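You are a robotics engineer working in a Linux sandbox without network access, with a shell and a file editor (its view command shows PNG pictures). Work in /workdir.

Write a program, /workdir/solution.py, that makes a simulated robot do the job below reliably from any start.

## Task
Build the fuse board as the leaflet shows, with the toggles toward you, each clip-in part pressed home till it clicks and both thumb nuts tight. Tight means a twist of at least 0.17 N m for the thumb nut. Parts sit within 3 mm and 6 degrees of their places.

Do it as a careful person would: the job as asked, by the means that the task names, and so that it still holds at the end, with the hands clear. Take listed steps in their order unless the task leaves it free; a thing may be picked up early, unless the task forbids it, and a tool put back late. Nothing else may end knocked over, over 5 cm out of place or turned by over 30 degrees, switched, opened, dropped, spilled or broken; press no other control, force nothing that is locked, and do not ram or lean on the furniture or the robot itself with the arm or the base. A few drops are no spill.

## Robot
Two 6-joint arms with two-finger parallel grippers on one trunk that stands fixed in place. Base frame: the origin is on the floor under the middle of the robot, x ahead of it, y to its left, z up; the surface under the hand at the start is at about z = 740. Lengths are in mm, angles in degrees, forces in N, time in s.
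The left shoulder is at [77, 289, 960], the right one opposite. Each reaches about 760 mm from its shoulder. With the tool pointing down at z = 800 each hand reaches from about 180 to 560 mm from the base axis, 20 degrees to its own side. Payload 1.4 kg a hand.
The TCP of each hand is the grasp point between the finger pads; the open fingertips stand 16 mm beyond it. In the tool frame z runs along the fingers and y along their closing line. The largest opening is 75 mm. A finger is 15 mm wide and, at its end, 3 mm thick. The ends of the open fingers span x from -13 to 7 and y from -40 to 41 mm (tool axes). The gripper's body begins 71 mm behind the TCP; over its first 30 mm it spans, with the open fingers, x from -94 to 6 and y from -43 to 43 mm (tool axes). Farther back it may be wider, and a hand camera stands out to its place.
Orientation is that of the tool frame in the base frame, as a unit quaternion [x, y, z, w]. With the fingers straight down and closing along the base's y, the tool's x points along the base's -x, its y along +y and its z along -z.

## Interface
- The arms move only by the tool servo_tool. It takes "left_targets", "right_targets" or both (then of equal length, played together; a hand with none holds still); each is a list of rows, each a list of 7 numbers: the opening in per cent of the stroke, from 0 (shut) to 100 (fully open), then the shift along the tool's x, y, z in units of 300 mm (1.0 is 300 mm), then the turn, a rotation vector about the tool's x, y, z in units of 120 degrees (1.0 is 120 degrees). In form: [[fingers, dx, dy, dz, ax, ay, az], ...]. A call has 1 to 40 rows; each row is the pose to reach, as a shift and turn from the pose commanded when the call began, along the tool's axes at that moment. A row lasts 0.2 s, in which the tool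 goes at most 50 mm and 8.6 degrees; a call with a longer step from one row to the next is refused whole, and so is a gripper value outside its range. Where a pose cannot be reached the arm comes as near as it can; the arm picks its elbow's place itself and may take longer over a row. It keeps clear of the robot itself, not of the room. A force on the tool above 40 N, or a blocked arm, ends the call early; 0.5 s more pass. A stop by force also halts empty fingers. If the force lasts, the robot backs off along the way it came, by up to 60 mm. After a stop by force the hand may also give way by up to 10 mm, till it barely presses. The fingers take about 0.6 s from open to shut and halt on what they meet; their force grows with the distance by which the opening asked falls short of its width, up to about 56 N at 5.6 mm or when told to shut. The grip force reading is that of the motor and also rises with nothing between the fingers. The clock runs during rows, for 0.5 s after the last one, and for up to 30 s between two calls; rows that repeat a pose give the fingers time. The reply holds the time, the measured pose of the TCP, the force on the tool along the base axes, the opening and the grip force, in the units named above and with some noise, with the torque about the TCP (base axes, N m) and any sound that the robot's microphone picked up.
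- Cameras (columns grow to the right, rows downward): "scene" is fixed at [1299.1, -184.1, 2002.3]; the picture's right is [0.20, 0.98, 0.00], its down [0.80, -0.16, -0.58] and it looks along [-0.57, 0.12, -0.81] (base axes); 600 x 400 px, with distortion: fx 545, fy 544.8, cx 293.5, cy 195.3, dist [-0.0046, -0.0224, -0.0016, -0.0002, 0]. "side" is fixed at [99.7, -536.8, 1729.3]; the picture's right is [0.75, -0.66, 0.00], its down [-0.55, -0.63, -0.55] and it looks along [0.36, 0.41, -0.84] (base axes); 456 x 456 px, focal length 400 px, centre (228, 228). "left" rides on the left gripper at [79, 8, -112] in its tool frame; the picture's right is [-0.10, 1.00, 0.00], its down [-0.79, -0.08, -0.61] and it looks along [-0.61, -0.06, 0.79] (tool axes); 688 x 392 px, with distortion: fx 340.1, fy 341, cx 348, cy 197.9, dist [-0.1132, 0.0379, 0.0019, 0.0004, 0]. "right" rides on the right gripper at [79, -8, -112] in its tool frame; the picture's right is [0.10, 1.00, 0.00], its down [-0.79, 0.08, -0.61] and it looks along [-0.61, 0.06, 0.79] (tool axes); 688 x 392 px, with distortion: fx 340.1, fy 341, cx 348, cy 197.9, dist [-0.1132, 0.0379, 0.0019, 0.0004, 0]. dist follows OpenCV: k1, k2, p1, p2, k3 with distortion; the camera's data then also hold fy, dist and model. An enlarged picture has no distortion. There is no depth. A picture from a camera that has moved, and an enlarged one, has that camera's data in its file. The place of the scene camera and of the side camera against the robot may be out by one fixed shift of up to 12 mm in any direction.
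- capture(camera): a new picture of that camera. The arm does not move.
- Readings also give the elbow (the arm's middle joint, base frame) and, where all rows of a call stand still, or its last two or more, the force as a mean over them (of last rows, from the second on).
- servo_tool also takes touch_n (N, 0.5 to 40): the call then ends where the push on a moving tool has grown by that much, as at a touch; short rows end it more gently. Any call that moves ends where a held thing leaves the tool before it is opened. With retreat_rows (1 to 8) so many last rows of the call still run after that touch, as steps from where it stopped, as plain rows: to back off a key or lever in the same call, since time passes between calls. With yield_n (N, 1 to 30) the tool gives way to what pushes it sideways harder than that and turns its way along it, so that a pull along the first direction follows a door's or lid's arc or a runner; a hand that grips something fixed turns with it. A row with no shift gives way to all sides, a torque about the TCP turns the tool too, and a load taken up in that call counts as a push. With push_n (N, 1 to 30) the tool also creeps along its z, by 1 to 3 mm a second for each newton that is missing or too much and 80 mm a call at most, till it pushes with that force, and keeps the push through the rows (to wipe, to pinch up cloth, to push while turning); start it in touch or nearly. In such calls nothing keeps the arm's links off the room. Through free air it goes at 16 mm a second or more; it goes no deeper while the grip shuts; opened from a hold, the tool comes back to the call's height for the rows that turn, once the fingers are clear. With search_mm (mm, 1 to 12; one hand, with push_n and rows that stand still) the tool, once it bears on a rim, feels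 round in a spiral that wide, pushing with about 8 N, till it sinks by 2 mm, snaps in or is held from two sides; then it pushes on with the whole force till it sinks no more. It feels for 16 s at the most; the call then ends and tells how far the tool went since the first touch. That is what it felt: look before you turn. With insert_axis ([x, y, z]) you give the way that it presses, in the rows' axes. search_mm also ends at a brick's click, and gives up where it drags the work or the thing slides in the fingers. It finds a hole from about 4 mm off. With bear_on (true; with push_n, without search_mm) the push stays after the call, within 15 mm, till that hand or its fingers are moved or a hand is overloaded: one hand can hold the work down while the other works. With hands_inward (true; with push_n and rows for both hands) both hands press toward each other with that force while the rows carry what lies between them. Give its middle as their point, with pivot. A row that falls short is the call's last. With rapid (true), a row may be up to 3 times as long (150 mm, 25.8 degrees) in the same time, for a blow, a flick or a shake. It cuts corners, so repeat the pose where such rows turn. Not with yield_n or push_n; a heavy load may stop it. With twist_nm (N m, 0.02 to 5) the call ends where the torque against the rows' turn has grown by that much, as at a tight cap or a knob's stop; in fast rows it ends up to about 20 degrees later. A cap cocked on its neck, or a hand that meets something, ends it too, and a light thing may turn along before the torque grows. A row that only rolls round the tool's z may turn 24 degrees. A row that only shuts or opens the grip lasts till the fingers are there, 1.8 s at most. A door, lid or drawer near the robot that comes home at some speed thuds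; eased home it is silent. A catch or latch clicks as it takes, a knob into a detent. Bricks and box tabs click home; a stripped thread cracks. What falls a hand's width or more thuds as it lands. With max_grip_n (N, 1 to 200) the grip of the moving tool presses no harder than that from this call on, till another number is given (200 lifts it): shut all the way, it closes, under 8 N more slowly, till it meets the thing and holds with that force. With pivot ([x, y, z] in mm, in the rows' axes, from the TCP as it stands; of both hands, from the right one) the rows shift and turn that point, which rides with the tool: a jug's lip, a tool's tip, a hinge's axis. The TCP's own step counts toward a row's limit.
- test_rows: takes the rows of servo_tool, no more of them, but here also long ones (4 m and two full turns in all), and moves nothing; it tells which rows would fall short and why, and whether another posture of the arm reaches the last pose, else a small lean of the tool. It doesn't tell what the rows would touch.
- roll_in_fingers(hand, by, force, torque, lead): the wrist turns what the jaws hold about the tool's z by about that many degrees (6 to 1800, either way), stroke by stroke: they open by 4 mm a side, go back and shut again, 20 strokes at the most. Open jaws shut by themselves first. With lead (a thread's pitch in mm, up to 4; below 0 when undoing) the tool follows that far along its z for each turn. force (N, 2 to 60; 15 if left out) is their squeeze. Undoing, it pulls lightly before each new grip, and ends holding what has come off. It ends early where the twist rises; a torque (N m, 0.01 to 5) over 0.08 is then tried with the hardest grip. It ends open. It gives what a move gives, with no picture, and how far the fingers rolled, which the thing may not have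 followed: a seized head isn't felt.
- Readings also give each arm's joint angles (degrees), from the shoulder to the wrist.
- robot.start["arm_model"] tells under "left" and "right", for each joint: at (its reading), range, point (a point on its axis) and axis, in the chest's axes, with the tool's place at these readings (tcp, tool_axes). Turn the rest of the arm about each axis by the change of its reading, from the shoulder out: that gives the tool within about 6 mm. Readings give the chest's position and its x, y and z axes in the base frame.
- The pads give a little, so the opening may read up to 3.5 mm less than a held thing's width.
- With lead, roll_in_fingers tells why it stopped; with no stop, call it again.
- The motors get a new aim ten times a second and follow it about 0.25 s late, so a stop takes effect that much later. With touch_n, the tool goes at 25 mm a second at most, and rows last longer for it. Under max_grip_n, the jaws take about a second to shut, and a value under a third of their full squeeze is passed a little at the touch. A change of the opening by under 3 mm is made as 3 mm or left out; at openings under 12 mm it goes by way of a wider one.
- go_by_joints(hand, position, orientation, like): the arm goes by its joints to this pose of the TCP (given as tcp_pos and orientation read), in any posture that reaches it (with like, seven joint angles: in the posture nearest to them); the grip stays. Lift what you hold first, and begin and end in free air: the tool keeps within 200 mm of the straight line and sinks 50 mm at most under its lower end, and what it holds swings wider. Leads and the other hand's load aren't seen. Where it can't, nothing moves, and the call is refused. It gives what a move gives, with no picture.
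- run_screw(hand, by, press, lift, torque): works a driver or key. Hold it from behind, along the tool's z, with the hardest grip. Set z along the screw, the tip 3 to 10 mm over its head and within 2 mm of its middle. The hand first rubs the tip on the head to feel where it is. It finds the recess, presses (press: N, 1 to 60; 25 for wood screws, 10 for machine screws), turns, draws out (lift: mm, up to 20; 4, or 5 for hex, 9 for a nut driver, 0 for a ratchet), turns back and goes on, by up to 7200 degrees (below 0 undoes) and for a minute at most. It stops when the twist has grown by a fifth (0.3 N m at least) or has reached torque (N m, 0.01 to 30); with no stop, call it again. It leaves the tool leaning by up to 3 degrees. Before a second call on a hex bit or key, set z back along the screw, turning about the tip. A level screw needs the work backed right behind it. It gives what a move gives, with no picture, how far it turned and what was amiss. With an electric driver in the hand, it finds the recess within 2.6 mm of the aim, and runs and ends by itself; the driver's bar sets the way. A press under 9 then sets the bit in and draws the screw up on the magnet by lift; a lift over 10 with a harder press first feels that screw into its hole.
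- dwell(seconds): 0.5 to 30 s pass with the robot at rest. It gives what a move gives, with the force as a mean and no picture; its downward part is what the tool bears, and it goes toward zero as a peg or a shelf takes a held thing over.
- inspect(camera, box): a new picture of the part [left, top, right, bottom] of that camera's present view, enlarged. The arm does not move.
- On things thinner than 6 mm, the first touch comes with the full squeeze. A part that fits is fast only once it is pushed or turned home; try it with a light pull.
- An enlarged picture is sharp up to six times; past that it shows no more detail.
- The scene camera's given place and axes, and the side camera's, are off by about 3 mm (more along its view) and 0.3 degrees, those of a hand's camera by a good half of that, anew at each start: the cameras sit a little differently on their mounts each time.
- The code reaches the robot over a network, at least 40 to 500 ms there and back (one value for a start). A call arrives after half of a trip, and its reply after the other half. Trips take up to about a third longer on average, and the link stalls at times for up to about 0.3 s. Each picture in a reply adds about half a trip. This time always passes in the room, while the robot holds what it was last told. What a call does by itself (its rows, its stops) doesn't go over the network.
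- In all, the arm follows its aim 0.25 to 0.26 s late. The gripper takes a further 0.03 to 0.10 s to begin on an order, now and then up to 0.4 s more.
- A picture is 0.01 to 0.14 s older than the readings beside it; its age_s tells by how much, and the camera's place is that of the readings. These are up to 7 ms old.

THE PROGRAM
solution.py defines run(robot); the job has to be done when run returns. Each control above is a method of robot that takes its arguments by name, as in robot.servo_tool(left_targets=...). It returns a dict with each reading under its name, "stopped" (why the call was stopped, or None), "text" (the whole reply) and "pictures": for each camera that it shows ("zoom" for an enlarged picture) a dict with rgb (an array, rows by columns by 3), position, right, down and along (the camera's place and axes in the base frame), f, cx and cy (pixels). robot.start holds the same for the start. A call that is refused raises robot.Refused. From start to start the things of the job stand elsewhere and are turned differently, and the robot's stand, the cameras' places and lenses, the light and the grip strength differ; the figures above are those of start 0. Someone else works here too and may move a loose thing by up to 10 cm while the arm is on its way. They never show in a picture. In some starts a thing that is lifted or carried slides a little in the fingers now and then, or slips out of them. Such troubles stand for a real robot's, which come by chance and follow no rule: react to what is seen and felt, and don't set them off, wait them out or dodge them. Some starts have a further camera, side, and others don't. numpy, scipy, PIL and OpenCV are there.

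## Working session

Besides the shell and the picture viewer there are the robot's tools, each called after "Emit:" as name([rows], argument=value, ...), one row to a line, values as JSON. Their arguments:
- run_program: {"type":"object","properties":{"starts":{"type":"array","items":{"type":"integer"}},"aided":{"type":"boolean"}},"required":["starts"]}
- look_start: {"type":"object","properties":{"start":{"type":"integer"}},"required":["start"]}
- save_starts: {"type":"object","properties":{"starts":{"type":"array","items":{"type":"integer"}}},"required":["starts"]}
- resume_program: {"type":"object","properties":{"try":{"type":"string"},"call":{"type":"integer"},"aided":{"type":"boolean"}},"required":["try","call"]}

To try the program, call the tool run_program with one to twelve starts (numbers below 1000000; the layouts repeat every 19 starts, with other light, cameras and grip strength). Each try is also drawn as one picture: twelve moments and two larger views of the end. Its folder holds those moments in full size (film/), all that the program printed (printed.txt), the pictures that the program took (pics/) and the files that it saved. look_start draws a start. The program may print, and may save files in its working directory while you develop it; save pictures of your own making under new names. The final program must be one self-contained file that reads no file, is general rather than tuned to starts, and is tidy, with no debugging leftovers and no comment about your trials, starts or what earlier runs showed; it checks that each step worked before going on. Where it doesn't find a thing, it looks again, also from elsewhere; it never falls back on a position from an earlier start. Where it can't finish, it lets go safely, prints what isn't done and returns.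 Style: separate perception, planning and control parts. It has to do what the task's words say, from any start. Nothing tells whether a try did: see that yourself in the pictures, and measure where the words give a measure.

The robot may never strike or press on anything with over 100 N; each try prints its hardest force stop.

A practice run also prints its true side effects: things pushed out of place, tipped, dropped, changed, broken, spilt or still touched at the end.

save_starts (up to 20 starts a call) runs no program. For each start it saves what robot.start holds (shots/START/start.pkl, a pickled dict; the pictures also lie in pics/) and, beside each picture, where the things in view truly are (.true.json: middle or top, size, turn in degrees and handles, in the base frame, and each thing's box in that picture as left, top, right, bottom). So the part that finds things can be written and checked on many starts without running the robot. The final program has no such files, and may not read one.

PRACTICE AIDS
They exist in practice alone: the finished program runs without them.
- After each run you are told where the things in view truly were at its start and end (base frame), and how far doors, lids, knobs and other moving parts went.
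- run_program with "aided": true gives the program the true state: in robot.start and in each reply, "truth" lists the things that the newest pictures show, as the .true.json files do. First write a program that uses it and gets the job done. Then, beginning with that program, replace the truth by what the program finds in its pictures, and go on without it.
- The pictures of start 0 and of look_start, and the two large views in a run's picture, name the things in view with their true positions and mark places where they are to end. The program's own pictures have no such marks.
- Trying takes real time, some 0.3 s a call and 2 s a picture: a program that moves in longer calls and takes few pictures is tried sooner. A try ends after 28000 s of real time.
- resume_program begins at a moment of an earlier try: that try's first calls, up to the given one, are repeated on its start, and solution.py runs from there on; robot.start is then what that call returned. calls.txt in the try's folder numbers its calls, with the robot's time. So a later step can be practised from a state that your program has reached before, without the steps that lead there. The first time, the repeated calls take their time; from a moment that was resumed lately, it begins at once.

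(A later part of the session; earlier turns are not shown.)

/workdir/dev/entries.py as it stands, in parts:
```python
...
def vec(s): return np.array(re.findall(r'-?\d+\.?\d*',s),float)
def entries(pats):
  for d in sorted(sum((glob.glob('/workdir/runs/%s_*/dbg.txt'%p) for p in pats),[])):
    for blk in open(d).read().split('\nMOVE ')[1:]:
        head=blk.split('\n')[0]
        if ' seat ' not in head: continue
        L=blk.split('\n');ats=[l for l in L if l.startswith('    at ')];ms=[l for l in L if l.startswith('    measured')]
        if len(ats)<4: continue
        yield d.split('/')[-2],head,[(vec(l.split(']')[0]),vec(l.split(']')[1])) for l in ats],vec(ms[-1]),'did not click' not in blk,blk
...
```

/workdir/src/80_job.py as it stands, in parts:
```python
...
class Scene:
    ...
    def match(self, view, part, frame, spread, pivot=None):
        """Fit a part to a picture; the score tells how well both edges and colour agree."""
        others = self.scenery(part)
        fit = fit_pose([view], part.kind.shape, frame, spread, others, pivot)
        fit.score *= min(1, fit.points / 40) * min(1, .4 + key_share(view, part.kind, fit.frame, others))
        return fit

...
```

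View /tmp/m.jpg

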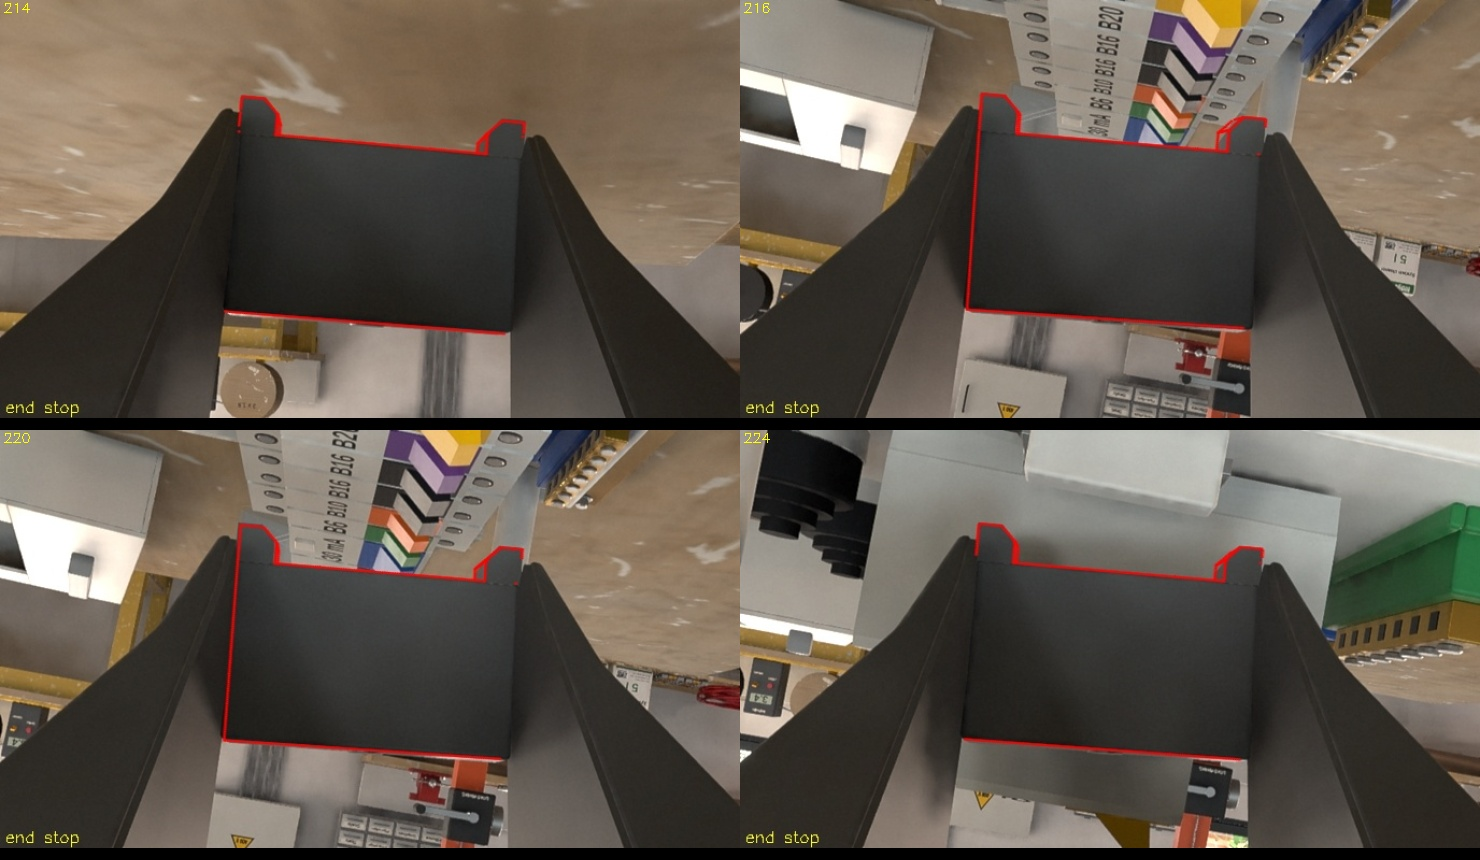

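```bash
cd /workdir; cat > /tmp/a.py <<'E'
import sys;sys.path.insert(0,'dev')
from entries import *
import collections
R=collections.defaultdict(list)
for d,head,ats,m,ok,blk in entries(['057','060','061']):
    if head.startswith(('hood','thumb')): continue
    g=vec(head.split('grip')[1].split('goal')[0]);an=[vec(l.split(']')[0]) for l in blk.split('\n') if l.startswith('    anchor [')]
    F=max(an,key=lambda a:a[2]);name=re.match(r'(.*?) (left|right) ',head)[1].split()[-1]
    if ok: R[name].append((F[2],np.hypot(*F[:2]),np.degrees(np.arccos(-g[5])),vec(head.split('goal')[1])[0]))
for k,v in R.items():
    v=np.array(v);print(k,len(v),'Fz pct',np.percentile(v[:,0],[10,50,90,100]),'lean',np.percentile(v[:,2],[10,50,90,100]),'hard',v[v[:,0]>24.5].round().astype(int).tolist()[:14])
E
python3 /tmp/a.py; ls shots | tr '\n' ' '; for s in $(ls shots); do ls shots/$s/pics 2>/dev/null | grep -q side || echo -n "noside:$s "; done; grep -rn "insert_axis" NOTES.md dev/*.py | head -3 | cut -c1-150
```

```text
bar 48 Fz pct [ 13.9  17.4  22.8  23.8] lean [  0.    0.   25.8  25.8] hard []
grommet 72 Fz pct [ 13.   20.7  22.2  24.4] lean [  0.   25.8  36.9  45.6] hard []
stop 47 Fz pct [ 10.   12.4  17.1  28.6] lean [  0.   53.1  53.1  60. ] hard [[29, 16, 46, 534]]
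switch 48 Fz pct [ 19.2  22.2  24.1  25.7] lean [  0.   25.8  60.   60. ] hard [[25, 3, 26, 534], [25, 3, 26, 484], [26, 1, 26, 484], [26, 3, 0, 484]]
breaker 139 Fz pct [ 15.1  19.5  23.4  29.7] lean [  0.    0.   45.6  53.1] hard [[26, 7, 37, 533], [25, 3, 0, 484], [25, 5, 0, 484], [25, 5, 0, 485], [25, 3, 0, 485], [25, 7, 37, 484], [30, 5, 0, 484], [25, 2, 0, 485]]
cover 20 Fz pct [ 13.7  18.   22.7  23.6] lean [  0.   25.8  37.7  53.1] hard []
0 1 10 11 12 13 14 15 16 17 18 2 20 21 22 23 24 25 26 27 28 29 3 30 31 32 33 34 35 36 37 38 4 40 5 6 7 8 9 dev/exp5.py:19:        r=robot.servo_tool(right_targets=[[0,0,0,0,0,0,0]]*10,push_n=f,insert_axis=list(map(float,R.T@[0,0,-1])));show('push',r);print(
```

```bash
cd /workdir && wc -l src/* && cat src/70_control*
```

```text
   235 src/10_geometry.py
   329 src/20_models.py
   217 src/30_vision.py
    92 src/40_calibration.py
   255 src/50_survey.py
   162 src/55_fallen.py
   526 src/60_planning.py
   241 src/70_control.py
    44 src/75_eyes.py
   294 src/80_job.py
   286 src/90_hands.py
   196 src/95_run.py
  2877 total


# ======================================================================================
# Control: one arm
# ======================================================================================

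ROW_TIME = .2
AIM_LIMITS = JOINT_LIMITS + [.3, -.3] - np.outer(np.arange(6) == 2, (6, 0))
FAST, STEADY, SLOW = 200, 90, 25        # mm per second
MOST_LEAD = 122                         # a command farther than this from the tool makes the robot stop as blocked


class Friction:
    """How far each joint's aim must lead for it to move: a band whose middle and half width are learnt."""

    def __init__(self):
        self.band = np.array([[0, .3], [-.3, .31], [-.2, .39], [0, 1.2], [0, 1], [0, .78]])
        self.doubt = np.tile(np.eye(2) * .04, (6, 1, 1))
        self.widening = np.zeros(6)

    def bear(self, torques):
        """The shoulder's and the elbow's bands widen with their loads."""
        self.widening[1:3] = .125 * np.abs(torques[1:3])

    def lead(self, ways):
        return self.band[:, 0] + ways * (self.band[:, 1] + self.widening)

    def drift(self, middle, width=0):
        self.doubt[:, 0, 0] += np.square(middle)
        self.doubt[:, 1, 1] += np.square(width)

    def learn(self, joint, way, lead, noise):
        row = np.array([1, way])
        gain = self.doubt[joint] @ row / (row @ self.doubt[joint] @ row + noise ** 2)
        self.band[joint] += gain * np.clip(lead - self.lead(way)[joint], -1.5, 1.5)
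        self.doubt[joint] -= np.outer(gain, row @ self.doubt[joint])


class Arm:
    """An arm with soft, sticky joints. 'Joints' are true angles, 'motors' their readings, 'aim' their command."""

    def __init__(self, robot, name, calibration):
        self.robot, self.name, self.side, self.calibration = robot, name, SIDES[name], calibration
        self.friction = Friction()
        self.motors, self.slack, self.clicks = None, np.zeros(6), 0
        self.read(robot.start)
        self.aim, self.aim_known = self.motors.copy(), False
        self.opening, self.squeeze, self.push = STROKE, 200, np.zeros(6)
        self.home = solve_joints(self.side, pose(pointing_down(28 * self.side), (280, 420 * self.side, 985)))
        self.keep_out, self.failures = [], []                       # the other arm's room, and tool poses at which moves have failed
        self.held, self.hold, self.held_width = None, None, 0       # a part, the tool's pose in its frame, and the opening
        self.mishaps = 0                                            # since the part was gripped

    def read(self, reply):
        motors = np.array(reply[f'{self.name}_joint angles'], float)[[0, 1, 3, 4, 5, 6]]
        frames = arm_frames(self.side, motors)
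        slopes = np.radians(levers(self.side, frames, frames[6, :3, 3]))
        motors += slopes @ np.linalg.solve(slopes.T @ slopes + 9 * np.eye(3), reply[f'{self.name}_tcp_pos'] - frames[6, :3, 3])
        if self.motors is not None:
            self.slack = np.clip(self.slack + (motors - self.motors) / np.maximum(GEAR_PLAY, .1), -1, 1)
        self.motors, self.reply, self.width = motors, reply, reply[f'{self.name}_width']
        self.clicks += 'snap' in reply.get('text', '')

    @property
    def model(self):
        return self.calibration.models[self.side]

    @property
    def joints(self):
        return self.model.joints(self.motors, self.slack)

    @property
    def tool(self):
        return self.model.tool(self.joints)

    @property
    def camera(self):
        return self.tool @ self.model.mount

    @property
    def torque(self):
        """How hard the tool is kept from turning clockwise about the vertical, in N m."""
        return self.reply[f'{self.name}_wrist_torque'][2]

    def body(self):
        return self.model.body(self.joints, self.width)

    def burden(self, joints):
        """The change of aim that bears the held part's weight."""
        if not self.held:
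            return np.zeros(6)
        middle = apply(self.model.tool(joints) @ inverse(self.hold), self.held.kind.shape.middle)
        return self.lean(self.held.kind.weight * Z, middle, joints)

    def posture(self, tool):
        joints = self.model.solve(tool)
        if self.model.margins(joints).min() <= 0:
            raise Trouble(f'the {self.name} hand cannot reach a pose')
        return joints

    def sighted(self, view, fresh=True):
        """Give a picture of the hand's camera its true pose. A fresh picture's own readings are the newest."""
        if fresh:
            self.motors = solve_joints(self.side, view.frame @ inverse(CAMERA_MOUNTS[self.side]))
        view.frame = self.camera
        view.blockers[:1] = [(hand_in_view(round(self.width + (2 if self.held else 0))), self.tool)]

    def anchor(self):
        """Take the strain out of the arm and make its command known again, by naming the pose where it stands."""
        tool, self.push = tool_pose(self.side, self.motors), np.zeros(6)
        try:
            self.read(self.robot.go_by_joints(hand=self.name, position=tool[:3, 3].tolist(),
                                              orientation=Rotation.from_matrix(tool[:3, :3]).as_quat().tolist(),
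                                              like=np.insert(self.motors, 2, 0).tolist()))
        except self.robot.Refused:
            return
        self.aim, self.aim_known = solve_joints(self.side, tool), True

    def send(self, aims, openings=None, **options):
        """Play a list of aims as rows."""
        openings = np.broadcast_to(self.opening if openings is None else openings, len(aims))
        rows, last = [], self.aim
        for aim, opening in zip(np.clip(aims, *AIM_LIMITS.T), openings):
            step = untwist(inverse(tool_pose(self.side, last)) @ tool_pose(self.side, aim))
            count = int(max(norm(step[:3]) / 46, norm(step[3:]) / 8)) + 1
            rows += [(between, opening) for between in np.linspace(last, aim, count + 1)[1:]]
            last = aim
        while rows:
            tools = inverse(tool_pose(self.side, self.aim)) @ tool_pose(self.side, [aim for aim, _ in rows[:40]])
            steps = untwist(tools)
            count = np.argmax(np.r_[norm(steps[:, 3:]) > 115, True] | np.r_[norm(steps[:, :3]) > 290, True])
            batch, rows = rows[:count], rows[count:]
            targets = np.c_[[opening / STROKE * 100 for _, opening in batch], steps[:count, :3] / 300, steps[:count, 3:] / 120]
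            try:
                self.read(self.robot.servo_tool(**{f'{self.name}_targets': targets.tolist()}, **options))
            except self.robot.Refused as refusal:
                self.aim_known = False
                raise Trouble(str(refusal)) from None
            self.aim, self.opening = batch[-1]
            if self.reply['stopped'] or 'out of reach' in self.reply['text']:
                self.aim, self.aim_known, self.push = self.motors.copy(), False, np.zeros(6)
                if self.held and 'left the tool' in self.reply['text']:
                    raise self.loss()
                raise Trouble(self.reply['stopped'] or f'the {self.name} arm fell short')

    def loss(self):
        """Give up the held part as lost."""
        part, self.held = self.held, None
        part.frame = self.tool @ inverse(self.hold)
        return Lost(part, 'has slipped from the fingers')

    def aims_along(self, path, speed):
        """Aims that carry the joints through some postures, and the way that each joint goes last."""
        path = np.vstack([self.joints, *path])
        self.friction.bear(weight_torques(self.side, path[-1]))
        dense = np.vstack([path[:1]] + [np.linspace(a, b, int(np.abs(b - a).max() / 3) + 2)[1:] for a, b in zip(path, path[1:])])
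        tools = tool_pose(self.side, dense)
        steps = untwist(inverse(tools[:-1]) @ tools[1:])
        lengths = np.r_[0, np.cumsum(np.max([norm(steps[:, :3]), 5.5 * norm(steps[:, 3:]), 5 * np.abs(np.diff(dense, axis=0)).max(1)], 0))]
        count = int(lengths[-1] / speed / ROW_TIME) + 1
        pace = np.r_[.6, np.ones(count), (.6, .3, .12) if speed > SLOW else ()]
        marks = np.cumsum(pace) / pace.sum() * lengths[-1]
        goals = np.transpose([np.interp(marks, lengths, column) for column in dense.T])
        aims, ways, farthest, run = [], np.zeros(6), path[0].copy(), np.zeros(6)
        resting = np.clip(self.aim - self.push - self.motors - self.burden(path[0]), self.friction.lead(-.7), self.friction.lead(.7))
        for goal in goals:
            moves = ((goal - farthest) * ways > 0) | (np.abs(goal - farthest) > .1)
            turned = np.where(moves, np.sign(goal - farthest), ways)
            run = np.where(turned == ways, run, 0) + np.abs(goal - farthest) * moves
            ways, farthest = turned, np.where(moves, goal, farthest)
            lead = self.friction.lead(ways) + self.burden(goal) - self.model.excess(goal, ways)
            still = self.motors + self.burden(goal) + resting
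            if not aims:
                aims.append(np.where(ways != 0, path[0] + lead, still))
            aims.append(np.where(ways != 0, farthest + lead, still))
        return aims + aims[-1:], ways * (run > .5)

    def follow(self, path, speed=FAST, opening=None, free=True, push=None, **options):
        """Go through some postures, with a push if given; in free air, learn from where the joints come to rest."""
        before, push = self.motors, np.zeros(6) if push is None else push
        aims, ways = self.aims_along(path, speed)
        pushes, self.push = np.linspace(self.push, push, len(aims) - 1), push
        self.send(aims + pushes[np.r_[:len(pushes), -1]], opening, **options)
        travel = min(np.abs(self.motors - before).max(), 40)
        self.friction.drift(.04 + .004 * travel, .02 + .002 * travel)
        self.slack = np.where(ways != 0, ways, self.slack)
        leads = self.aim - self.motors - self.burden(self.joints)
        for joint in np.nonzero(ways * free)[0]:
            self.friction.learn(joint, ways[joint], leads[joint], .06 if speed <= SLOW else .15)

    def line(self, tool, start=None):
        """Postures along the straight way to a tool pose."""
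        start = self.tool if start is None else start
        step = untwist(inverse(start) @ tool)
        count = int(max(norm(step[:3]) / 20, norm(step[3:]) / 8)) + 1
        return [self.posture(start @ twist(step * share)) for share in np.arange(1, count + 1) / count]

    def move(self, tool, speed=STEADY, **options):
        self.follow(self.line(tool), speed, **options)

    def settle(self, tool, run_up, tolerance=.6, tries=4, point=(0, 0, 0)):
        """Come to rest at a pose exactly. Joints at rest jump when they start, so each try takes a run-up."""
        goal = self.posture(tool)
        back = np.nan_to_num(self.model.solve(shift(run_up) @ tool) - goal)
        back = np.where(back < 0, -1, 1) * np.maximum(np.abs(back), .8)
        for _ in range(tries):
            miss = untwist(shift(-np.array(point)) @ inverse(tool) @ self.tool @ shift(point))
            if norm(miss[:3]) < tolerance and norm(miss[3:]) < tolerance:
                break
            self.follow([goal + back], STEADY, free=False)
            self.follow([goal], SLOW)

    def grip(self, opening, squeeze=None):
        """Move the fingers alone."""
        options = {} if squeeze in (None, self.squeeze) else {'max_grip_n': squeeze}
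        self.squeeze = squeeze or self.squeeze
        self.send([self.aim] * 4, opening, **options)

    def lean(self, force, point, joints=None):
        """The change of aim that makes the tool push with a force at a point."""
        frames = self.model.frames(self.joints if joints is None else joints)
        return np.degrees(levers(self.side, frames, point) @ force / JOINT_STIFFNESS)

    def press(self, point, aside):
        """Press down at a point ever harder till something clicks, and ease off again."""
        start, clicks = self.motors, self.clicks
        try:
            for force in (8, 13, 17, 21, 25, 29, 33):
                push = self.lean(aside - force * Z, point)
                aim = start + push + self.friction.lead(np.clip(push, -1, 1))
                if self.clicks > clicks or norm((tool_pose(self.side, aim) - tool_pose(self.side, start))[:3, 3]) > MOST_LEAD:
                    break
                self.send(np.linspace(self.aim, aim, 4)[[1, 2, 3, 3]])
            for force in (22, 26, 30):
                if self.clicks == clicks and force > self.reply[f'{self.name}_ft_force'][2] - 2:
                    self.send([self.aim] * 12, push_n=force)
        except Lost:
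            raise
        except Trouble:
            pass
        self.anchor()
```

```bash
cd /workdir && cat src/90_hands*
```

```text
# ======================================================================================
# Control: taking, passing, setting down and seating parts
# ======================================================================================

class Handler:
    def __init__(self, scene):
        self.scene, self.cameras = scene, scene.cameras

    def look_at_held(self, arm, from_afar=False):
        if abs(arm.width - arm.held_width) > 4.5:
            raise arm.loss()
        corners = apply(arm.tool @ inverse(arm.hold), arm.held.kind.hull.corners)
        views = [self.cameras.take(arm.name, corners, 2.5)]
        views += [self.cameras.take(name, corners, 6) for name in self.cameras.fixed if from_afar or arm.held.kind.large]
        self.scene.refit_held(arm, views)

    @staticmethod
    def reach(arm, hover, goal, tolerance):
        """Go straight from a pose in the clear to a goal. Small steps go astray, so after a miss the whole way is gone again."""
        arm.settle(hover, 12 * unit(hover[:3, 3] - goal[:3, 3]), 1.5, 2)
        for allowed in tolerance * np.array([1, 1.15, 1.4, 2.5]):
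            arm.move(goal, 40)
            if norm(arm.tool[:3, 3] - goal[:3, 3]) < allowed:
                return
            arm.move(shift(min(1, 25 / norm(hover[:3, 3] - goal[:3, 3])) * (hover - goal)[:3, 3]) @ goal, 50, free=False)
        raise Trouble(f'the {arm.name} hand does not get to the part')

    def close_on(self, arm, part, hold, width):
        arm.grip(0, part.kind.squeeze)
        if abs(arm.width + 1 - width) > 4:
            raise Trouble(f'the fingers did not close on the {part.kind.name} as they should')
        miss = untwist(inverse(part.frame @ hold) @ arm.tool)
        arm.held, arm.hold, arm.held_width, arm.mishaps = part, hold @ twist(miss * (1, 0, 1, 0, 1, 0)), arm.width, 0

    def let_go(self, arm):
        """Open the fingers and draw them back. Returns the part."""
        part, opening = arm.held, min(STROKE, arm.width + 1 + 2 * FINGER_GAP)
        arm.anchor()
        part.frame, arm.held = arm.tool @ inverse(arm.hold), None
        arm.grip(opening)
        self.withdraw(arm)
        return part

    def lower_and_let_go(self, arm):
        """Put the held part down on whatever is under it. Returns the part."""
        part, depths = arm.held, np.arange(0, 400, 3)
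        skins = apply(arm.tool @ inverse(arm.hold), part.kind.skin) - np.multiply.outer(depths, Z)[:, None]
        room = np.minimum(gaps(skins, self.scene.obstacles(part), 3), skins[..., 2] - TABLE).min(1)
        with contextlib.suppress(Trouble):
            arm.move(shift(-depths[np.argmax(room < 1)] * Z) @ arm.tool, SLOW, free=False)
        return self.let_go(arm) if arm.held else part

    def withdraw(self, arm):
        """Draw an empty hand back into the clear."""
        if arm.opening == 0:
            arm.grip(min(STROKE, max(arm.width + 1 + 2 * FINGER_GAP, 24)))
        obstacles = self.scene.obstacles() + self.scene.other(arm).body()
        if clearances(arm, arm.joints[None], [arm.width], obstacles, 20)[0] < 15:
            arm.move(plan_approach(arm, arm.tool, arm.width, obstacles), 50, free=False)

    def lift(self, arm):
        load = apply(inverse(arm.hold), arm.held.kind.skin)
        arm.move(plan_approach(arm, arm.tool, arm.width, self.scene.obstacles(arm.held), Z[None], load), 50, free=False)

    def approach(self, part, move, opening):
        """Go near a part and look at it. Returns a pose in the clear and the tool's pose at the part."""
        scene, arm, hold = self.scene, move.arm, move.grip.tools
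        part.frame = move.start
        arm.anchor()
        hover = plan_approach(arm, part.frame @ hold, opening, scene.obstacles())
        scene.travel(arm, arm.posture(hover), opening)
        if not scene.relocate(part, self.cameras.take(arm.name)):
            raise Trouble(f'the {part.kind.name} lies otherwise than was thought')
        part.frame = min(part.frame @ part.kind.twins, key=lambda frame: norm(untwist(inverse(move.start) @ frame)))
        return shift(hover[:3, 3] - (move.start @ hold)[:3, 3]) @ part.frame @ hold, part.frame @ hold

    def take(self, part, move):
        arm = move.arm
        self.reach(arm, *self.approach(part, move, min(STROKE, move.grip.widths + 2 * FINGER_GAP)), 2)
        try:
            self.close_on(arm, part, move.grip.tools, move.grip.widths)
        except Trouble:
            raise Lost(part, 'was not between the fingers') from None
        self.lift(arm)
        self.look_at_held(arm)

    def drag(self, part, move):
        arm, slide = move.arm, move.goal[:3, 3] - move.start[:3, 3]
        hover, touch = self.approach(part, move, 0)
        self.reach(arm, hover, shift(5 * Z) @ touch, 2.5)
        for share, speed in ((0, SLOW), (.5, 40), (1, 40)):
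            tool = shift(share * slide) @ touch
            push = arm.lean(-5 * Z + 3 * unit(share * slide), apply(tool, FINGERTIP * Z), arm.posture(tool))
            arm.move(tool, speed, free=False, push=push)
        part.frame = shift((arm.tool - touch)[:3, 3] * (1, 1, 0)) @ part.frame
        arm.anchor()
        arm.move(shift(25 * Z) @ arm.tool, 50, free=False)
        self.withdraw(arm)
        self.scene.search(part)
        if norm((part.middle - apply(move.start, part.kind.shape.middle))[:2]) < 10:
            raise Trouble(f'the {part.kind.name} did not follow the fingers')

    def hover_over(self, arm, frame):
        """Carry the held part to a place straight above a pose. Returns the height."""
        load = apply(inverse(arm.hold), arm.held.kind.skin)
        hover = plan_approach(arm, frame @ arm.hold, arm.width, self.scene.obstacles(arm.held), Z[None], load)
        self.scene.travel(arm, arm.posture(hover))
        return hover[2, 3] - (frame @ arm.hold)[2, 3]

    def set_down(self, arm, frame):
        height = self.hover_over(arm, frame)
        if arm.mishaps < 2:
            self.look_at_held(arm)
        arm.settle(shift(height * Z) @ frame @ arm.hold, 12 * Z, 1.5)
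        arm.move(shift(8 * Z) @ frame @ arm.hold, 50)
        arm.move(shift(-2 * Z) @ frame @ arm.hold, SLOW, free=False)
        part = self.let_go(arm)
        part.frame = part.kind.settled(frame)
        self.scene.relocate(part, self.cameras.take(arm.name))
        if part.kind is NUT and arm.mishaps > 1:
            self.scene.examine(part)

    def hand_over(self, giver, frame, grip):
        scene, taker, part = self.scene, self.scene.other(giver), giver.held
        scene.travel(giver, giver.posture(frame @ giver.hold))
        self.look_at_held(giver)
        opening = min(STROKE, grip.widths + 2 * FINGER_GAP)
        scene.travel(taker, taker.posture(giver.tool @ inverse(giver.hold) @ grip.tools @ DRAWN_BACK), opening)
        frame = giver.tool @ inverse(giver.hold)
        fit = scene.match(self.cameras.take(taker.name), part, frame, (3, 3, 3, 1.5, 1.5, 1.5))
        part.frame = fit.frame if fit.score > HELD_FIT else frame
        goal = part.frame @ grip.tools
        self.reach(taker, goal @ DRAWN_BACK, goal, 2)
        self.close_on(taker, part, grip.tools, grip.widths)
        giver.held = None
        giver.grip(min(STROKE, giver.width + 1 + 2 * FINGER_GAP))
        giver.anchor()
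        giver.move(giver.tool @ DRAWN_BACK, 50, free=False)
        scene.park(giver)
        taker.anchor()
        self.look_at_held(taker)

    def line_up(self, arm, frame, tolerance, from_afar=False):
        """Hold a part still at a pose over the board, as checked by the cameras."""
        corners = arm.held.kind.hull.corners
        for attempt in range(6):
            self.scene.register(arm)
            self.look_at_held(arm, from_afar and not attempt)
            misses = apply(arm.held.frame, corners) - apply(frame, corners)
            if norm(misses * (1, 1, .5)).max() < tolerance * (1 + attempt / 6):
                return
            arm.settle(frame @ arm.hold, 12 * Z, 1, 2)
        raise Trouble(f'the {arm.held.kind.name} cannot be held still over its seat')

    def enter(self, arm, seat):
        """Bring the held part into its seat, as far as it goes without force."""
        scene, part = self.scene, arm.held
        place, turn = scene.board @ shift(seat[:3, 3]), pose(seat[:3, :3])
        for share in (1, .6, .3):
            way = plan_entry(arm, ways_in(part.kind, seat, share), place, turn @ arm.hold, scene.obstacles(part))
            if way:
                break
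        else:
            raise Trouble(f'the {part.kind.name} cannot be brought to its seat with this grip')
        first = place @ way[0][0] @ turn
        height = self.hover_over(arm, first)
        self.line_up(arm, shift(height * Z) @ first, 3.5, from_afar=True)
        arm.move(first @ arm.hold, 40)
        self.line_up(arm, first, 2.2)
        for step, force in way[1:]:
            arm.move(place @ step @ turn @ arm.hold, SLOW, free=False, push=arm.lean(place[:3, :3] @ force, place[:3, 3]))
        return place[:3, :3] @ (way[-1][1] * (.5, .5, 0))

    def raise_grip(self, arm, frame):
        """Where the fingers would keep a part from going home, take it again a little higher."""
        tools = pose(place=np.outer(np.arange(7), Z)) @ frame @ arm.hold
        room = clearances(arm, arm.model.solve(tools), [arm.width], self.scene.obstacles(arm.held), 2.5)
        if room[0] < min(1.2, room[-1] - 1):
            part, width = arm.held, arm.width + 1
            arm.anchor()
            arm.held = None
            arm.grip(width + 7)
            arm.move(shift(Z) @ tools[room.argmax()], SLOW, free=False)
            part.frame = shift(Z) @ frame
            self.close_on(arm, part, inverse(frame) @ tools[room.argmax()], width)

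    def clip_in(self, arm, seat):
        scene, part, clicks = self.scene, arm.held, arm.clicks
        aside = self.enter(arm, seat)
        if arm.clicks == clicks:
            self.raise_grip(arm, scene.board @ seat)
            arm.press((scene.board @ seat)[:3, 3], aside)
        if arm.clicks == clicks:
            self.lift(arm)
            raise Trouble(f'the {part.kind.name} did not click')
        self.let_go(arm)
        part.frame, part.seated = scene.board @ seat, True

    def lay_on(self, arm, seat):
        """Put the hood over the rail's parts and the studs."""
        scene, part = self.scene, arm.held
        self.enter(arm, seat)
        arm.anchor()
        if apply(inverse(scene.board @ seat) @ arm.tool @ inverse(arm.hold), part.kind.hull.corners[:4])[:, 2].mean() > 2.5:
            self.lift(arm)
            raise Trouble(f'the {part.kind.name} did not go down')
        self.let_go(arm)
        part.frame, part.seated = scene.board @ seat, True

    def start_nut(self, arm, seat):
        """Set the held nut on its stud, give it one stroke, and try it with a light pull."""
        scene, part = self.scene, arm.held
        stroke = plan_stroke(arm, scene.board @ seat @ shift(THREAD_LENGTH * Z), arm.hold, scene.obstacles(part))
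        stroke = stroke[max(0, len(stroke) // 2 - 7):]
        above = shift(8 * Z) @ stroke[0]
        self.line_up(arm, shift(self.hover_over(arm, above) * Z) @ above, 3.5, from_afar=True)
        arm.move(above @ arm.hold, 40)
        self.line_up(arm, above, 1.4)
        arm.move(shift(-Z) @ stroke[0] @ arm.hold, SLOW, free=False)
        for piece in [stroke[:1], *np.array_split(stroke[1:], len(stroke) // 8)]:
            down = arm.lean(-3 * Z, stroke[0, :3, 3], arm.posture(piece[-1] @ arm.hold))
            arm.follow([arm.posture(frame @ arm.hold) for frame in piece], STEADY, free=False, push=down)
        arm.move(stroke[-1] @ arm.hold, SLOW, free=False, push=-2 * down)
        caught = (arm.tool @ inverse(arm.hold))[2, 3] < stroke[-1, 2, 3] + 6.5
        arm.anchor()
        if not caught:
            self.lift(arm)
            raise Trouble('the thumb nut did not catch its thread')
        self.let_go(arm)
        part.frame, part.seated, part.fast = scene.board @ seat, True, False

    @staticmethod
    def take_again(arm, tools, tolerance):
        """Open the fingers round a nut, turn back to the first of some tool poses, and shut them."""
        arm.anchor()
        arm.grip(NUT_OPENING)
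        nearest = np.argmin(norm(arm.model.solve(tools) - arm.joints))
        arm.follow([arm.posture(tool) for tool in tools[nearest::-1]])
        arm.settle(tools[0], 10 * Z, tolerance, 2)
        arm.grip(0, NUT.squeeze)
        if abs(arm.width - NUT_WIDTH) > 4:
            raise Trouble('the fingers did not close on the thumb nut')

    def tighten(self, arm, tools):
        """Twist a stalled nut slowly till the fingers slip, which is well before its thread would strip. Returns the greatest torque."""
        tools, torques = tools[max(0, len(tools) // 2 - 5):][:10], [0]
        self.take_again(arm, tools, 1.3)
        with contextlib.suppress(Trouble):
            for tool in tools[1:]:
                arm.follow([arm.posture(tool)], SLOW, free=False)
                torques.append(arm.torque)
        return max(torques)

    def screw_down(self, part, move):
        """Run a nut down by strokes till it stalls, and tighten it till the twist has twice been well over what is asked."""
        scene, arm = self.scene, move.arm
        tools = shift(Z) @ plan_stroke(arm, move.goal, move.grip.tools, scene.obstacles(part)) @ move.grip.tools
        middle = tools[len(tools) // 2]
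        hover = plan_approach(arm, middle, NUT_OPENING, scene.obstacles())
        arm.anchor()
        scene.travel(arm, arm.posture(hover), NUT_OPENING)
        if scene.match(scene.register(arm), part, shift(3 * Z) @ part.frame, (1, 1, 4, .5, .5, .01)).score < HELD_FIT:
            part.seated = False
            raise Lost(part, 'is not on its stud')
        self.reach(arm, hover, middle, 2)
        idle, proofs, turns = [.05], 0, 0
        while proofs < 2:
            if turns > 2 * THREAD_LENGTH / THREAD_PITCH:
                part.frame, part.seated = shift(THREAD_LENGTH * Z) @ part.frame, False
                raise Trouble('the thumb nut does not get tight')
            if not proofs:
                self.take_again(arm, tools, 3)
                turns += 5 * len(tools) / 360
                with contextlib.suppress(Trouble):
                    arm.follow([arm.posture(tool) for tool in tools[1:]], free=False, twist_nm=2 * TIGHT)
                    if arm.torque < np.median(idle) + .8 * TIGHT:
                        idle.append(arm.torque)
                        continue
            turns += .2
            proofs += self.tighten(arm, tools) - np.clip(np.median(idle), 0, .1) > 1.5 * TIGHT
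        part.fast = True
        arm.anchor()
        arm.grip(NUT_OPENING)
        self.withdraw(arm)
```

```bash
cd /workdir && cat src/95_run* src/40_calibration*
```

```text
# ======================================================================================
# The job: what to do next, and what to do when something goes wrong
# ======================================================================================

class Planner:
    """Chooses the next move for the scene as it is."""

    def __init__(self, scene):
        self.scene = scene

    def takings(self, part, obstacles):
        arms = self.scene.arms
        options = ([Options.held(arm) for arm in arms if arm.held is part]
                   or [Options.at(arm, part.kind, grips_of(part.kind), part.frame, obstacles) for arm in arms])
        return [option for option in options if len(option.frames)]

    def drag(self, part, obstacles, daring=False):
        return cheapest(plan_drag(part.kind, part.frame, arm, obstacles, daring) for arm in self.scene.arms)

    def turning(self, part):
        return cheapest(plan_turning(arm, part.frame, self.scene.obstacles(part)) for arm in self.scene.arms)

    def aside(self, part, keep_free=()):
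        obstacles = self.scene.obstacles(part)
        return plan_aside(part.kind, self.takings(part, obstacles), self.scene.area, obstacles, keep_free)

    def unblock(self, part, way):
        """A move that clears away one of the fewest neighbours that keep some way from being used on a part."""
        scene = self.scene
        blockers = sorted((other for other in scene.loose() if other is not part), key=lambda other: -norm(other.middle - part.middle))
        if not way(part, scene.obstacles(part, *blockers)):
            return None, None
        blockers = [other for other in blockers if norm(other.middle - part.middle) < 300 + part.kind.shape.radius]
        for other in list(blockers):
            if way(part, scene.obstacles(part, *(rest for rest in blockers if rest is not other))):
                blockers.remove(other)
        return next(((move, other) for other in blockers if (move := self.aside(other, [way_to(part)]))), (None, None))

    def free(self, part):
        """A move toward having a part in the open, and the part that it is for."""
        steps = (lambda: (self.aside(part), part), lambda: self.unblock(part, self.takings),
                 lambda: (self.drag(part, self.scene.obstacles(part)), part), lambda: self.unblock(part, self.drag),
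                 lambda: (self.drag(part, self.scene.obstacles(part), True), part))
        return next((plan for step in steps[:1 if self.scene.holder else None] if (plan := step())[0]), (None, None))

    def toward_seat(self, kind, seat):
        """A move toward filling a seat, and the part that it is for."""
        scene, plans = self.scene, []
        parts = [scene.holder.held] if scene.holder else scene.loose(kind)
        for part in (part for part in parts if part.kind is kind and not (scene.holder and scene.holder.mishaps > 1)):
            obstacles = scene.obstacles(part)
            takings = self.takings(part, obstacles)
            plans.append((plan_move(kind, takings, scene.arms, scene.board @ seat, scene.area, obstacles)
                          or plan_righting(kind, takings, scene.area, obstacles), part))
        return (min((plan for plan in plans if plan[0]), key=lambda plan: plan[0].cost, default=None)
                or next((plan for part in parts if (plan := self.free(part))[0]), (None, None)))

    def shut_in(self, part):
        """Whether a part lies behind the board, where no hand will get at it once the parts before it are in."""
        x, y, _ = apply(inverse(self.scene.board), part.middle)
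        last = max(index for index, (kind, _) in enumerate(ASSEMBLY) if kind is part.kind)
        built = [(kind.hull, self.scene.board @ seat) for kind, seat in ASSEMBLY[:last]]
        return abs(x) < 200 and y > 100 and all(option.grips.costs.min() > 8
                                                 for option in self.takings(part, self.scene.obstacles(*self.scene.loose()) + built))


class Job:
    def __init__(self, scene):
        self.scene, self.planner, self.hands = scene, Planner(scene), Handler(scene)

    def carry_out(self, move, part):
        if move.action == 'drag':
            return self.hands.drag(part, move)
        if move.action == 'screw down':
            return self.hands.screw_down(part, move)
        if not move.arm.held:
            self.hands.take(part, move)
        if move.action == 'set down':
            return self.hands.set_down(move.arm, move.goal)
        if move.action == 'hand over':
            return self.hands.hand_over(move.arm, move.goal, move.second_grip)
        fit = {HOOD: self.hands.lay_on, NUT: self.hands.start_nut}.get(part.kind, self.hands.clip_in)
        return fit(move.arm, inverse(self.scene.board) @ move.goal)

    def attempt(self, move, part):
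        """Carry out a move; if it fails, remember where, so that the next plan differs."""
        if move is None:
            raise Stuck('no way to move a part was found')
        try:
            self.carry_out(move, part)
        except Exception:
            move.arm.failures.append((move.goal if move.arm.held else move.start) @ move.grip.tools)
            move.arm.mishaps += 1
            raise

    def recover(self, trouble):
        """Get the hands clear, and look again for whatever is in doubt."""
        scene = self.scene
        for arm in scene.arms:
            if not arm.aim_known:
                arm.anchor()
            if not arm.held:
                self.hands.withdraw(arm)
        if isinstance(trouble, Stuck) and scene.holder:
            scene.search(self.hands.lower_and_let_go(scene.holder))
        elif isinstance(trouble, Stuck):
            scene.take_stock()
        elif isinstance(trouble, Lost):
            scene.search(trouble.part)

    def pursue(self, done, step, patience):
        """Take steps till a goal is reached, getting over so many troubles at most."""
        trouble = None
        for arm in self.scene.arms:
            arm.failures = []
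        for _ in range(3 * patience):
            try:
                if trouble:
                    self.recover(trouble)
                trouble = None
                if done():
                    return
                step()
            except Exception as new:
                trouble, patience = new, patience - (6 if isinstance(new, Stuck) else 1)
                if patience < 0:
                    break
        raise trouble or Trouble('it took too many moves')

    def fetch_early(self):
        """Bring out the parts that the rail's row would shut in."""
        scene = self.scene
        for part in scene.loose():
            try:
                self.pursue(lambda: not scene.holder and (part not in scene.parts or not self.planner.shut_in(part)),
                            lambda: self.attempt(*self.planner.free(scene.holder.held if scene.holder else part)), 4)
            except Stuck:
                pass
            except Exception as trouble:
                    self.recover(trouble)

    def occupant(self, seat):
        return next((part for part in self.scene.parts if part.seated and norm((part.frame - self.scene.board @ seat)[:3, 3]) < 1), None)

    def filled(self, seat):
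        part = self.occupant(seat)
        return part and part.fast

    def install(self, kind, seat):
        def step():
            nut = self.occupant(seat)
            self.attempt(*((self.planner.turning(nut), nut) if nut else self.planner.toward_seat(kind, seat)))

        self.pursue(lambda: self.filled(seat), step, 24)

    def work(self):
        scene = self.scene
        self.pursue(lambda: scene.calibrated, scene.calibrate, 2)
        self.pursue(lambda: scene.parts, scene.take_stock, 2)
        self.fetch_early()
        for kind, seat in ASSEMBLY:
            self.install(kind, seat)
        self.report([part for part in scene.parts if part.kind in (HOOD, NUT, COVER)])

    def report(self, parts):
        for part, (distance, angle) in zip(parts, self.scene.measure(parts)):
            print(f'The {part.kind.name} is seen {distance:.1f} mm and {angle:.1f} degrees from its place.')

    def leave(self):
        """Put down whatever is held, and take both hands away from the work."""
        scene = self.scene
            self.pursue(lambda: not scene.holder, lambda: self.attempt(self.planner.aside(scene.holder.held), scene.holder.held), 4)
        for arm in scene.arms:
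            for _ in range(3):
                    arm.anchor()
                    if arm.held:
                        self.hands.lower_and_let_go(arm)
                    self.hands.withdraw(arm)
                    scene.park(arm)
                    break


def run(robot):
    job = Job(Scene(robot))
    try:
        job.work()
    except Exception as trouble:
        print(f'Stopped: {trouble}.')
    job.leave()
    undone = [kind.name for kind, seat in ASSEMBLY if not job.filled(seat)]
    print('Not fitted: ' + ', '.join(undone) + '.' if undone else 'The fuse board is built.')


# ======================================================================================
# Perception: where the arms and their cameras truly are
# ======================================================================================

GEAR_PLAY = np.array([.18, .06, .02, .02, .15, .07])
GEAR_GIVE = np.array([0, .027, .08, .34, .55, 0])       # degrees per N m


class ArmModel:
    """An arm as it truly is: with joint offsets, gears that play and give, and errors in its camera's mount and its own."""

    SPREAD = np.r_[.7, .5, .5, 2.5, 1.5, 2.2, [.04] * 6, 1.3, 1.3, 1.4, .12, .12, .12, 1.2, 1.2, .8, .25, .25, .03]

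    def __init__(self, side, errors):
        self.side, self.offsets, self.play = side, errors[:6], GEAR_PLAY + errors[6:12]
        self.mount = CAMERA_MOUNTS[side] @ twist(errors[12:18])
        self.limits = JOINT_LIMITS + self.offsets[:, None]
        # The readings are nearly right with the hand pointing down straight ahead of its shoulder.
        ahead = pose(pointing_down(), (400, 300 * side, 970))
        reached = tool_pose(side, solve_joints(side, ahead) + self.offsets)[:3, 3]
        self.usual_base = shift(ahead[:3, 3]) @ twist(errors[18:] + [0, 0, 3, 0, -.89, 0]) @ shift(-reached)
        self.base = self.usual_base         # set right for the place at hand when the board is seen from close by

    def excess(self, joints, slack):
        """By how much the joints are beyond their readings."""
        return self.offsets - self.play * slack + GEAR_GIVE * weight_torques(self.side, joints)

    def joints(self, motors, slack):
        return motors + self.excess(motors + self.offsets, slack)

    def frames(self, joints):
        return self.base @ arm_frames(self.side, joints)

    def tool(self, joints):
        return self.frames(joints)[..., 6, :, :]

    def solve(self, tools):
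        return solve_joints(self.side, inverse(self.base) @ tools)

    def margins(self, joints):
        """How far each joint is from its nearer limit; below zero where there is no posture."""
        return np.nan_to_num(np.minimum(joints - self.limits[:, 0], self.limits[:, 1] - joints), nan=-90)

    def body(self, joints, opening):
        """The placed shapes that make up the arm."""
        frames = self.frames(joints)
        return [(shape, frames[index]) for index, shape in LINK_SHAPES] + [(hand_shape(round(opening)), frames[6])]


class Calibration:
    """The models of both arms and the board's pose that best explain the hands' views of the board."""

    SPREAD = np.r_[ArmModel.SPREAD, ArmModel.SPREAD, 20, 20, .3, .15, .15, .7]
    SIGHTING_SPREAD = np.array([.32, .32, .36, .12, .1, .07])

    def __init__(self, board):
        self.restart(board)

    def restart(self, board):
        self.first_board = board
        self.values = np.zeros(len(self.SPREAD))
        self.sightings = []
        self.models, self.board = self.unpack(self.values)

    def unpack(self, values):
        models = {side: ArmModel(side, errors) for side, errors in zip((1, -1), np.split(values[:-6], 2))}
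        return models, self.first_board @ twist(values[-6:])

    def add(self, side, motors, slack, camera, fit):
        doubt = np.diag(self.SIGHTING_SPREAD ** 2) + 4 * np.linalg.inv(fit.information + 1e-4 * np.eye(6))
        self.sightings.append((side, motors, slack, inverse(camera) @ fit.frame, np.linalg.inv(np.linalg.cholesky(doubt))))
        self.refit()

    def refit(self):
        for _ in range(3):
            misses = self.misses(self.values)
            weights = np.repeat(1 / (1 + np.sum(misses ** 2, 1) / 30), 6) if len(self.sightings) > 6 else 1
            slopes = np.array([(self.misses(self.values + nudge) - misses).ravel() for nudge in np.diag(self.SPREAD * .01)]) * 100
            pull = (slopes * weights) @ misses.ravel() + self.values / self.SPREAD
            self.values -= np.linalg.solve((slopes * weights) @ slopes.T + np.eye(len(pull)), pull) * self.SPREAD
        self.models, self.board = self.unpack(self.values)

    def misses(self, values):
        (models, board), result = self.unpack(values), []
        for side in {sighting[0] for sighting in self.sightings}:
            _, motors, slack, seen, scale = map(np.array, zip(*(s for s in self.sightings if s[0] == side)))
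            model = models[side]
            miss = untwist(inverse(board) @ model.tool(model.joints(motors, slack)) @ model.mount @ seen)
            result.append((scale @ miss[..., None])[..., 0])
        return np.vstack(result)
```

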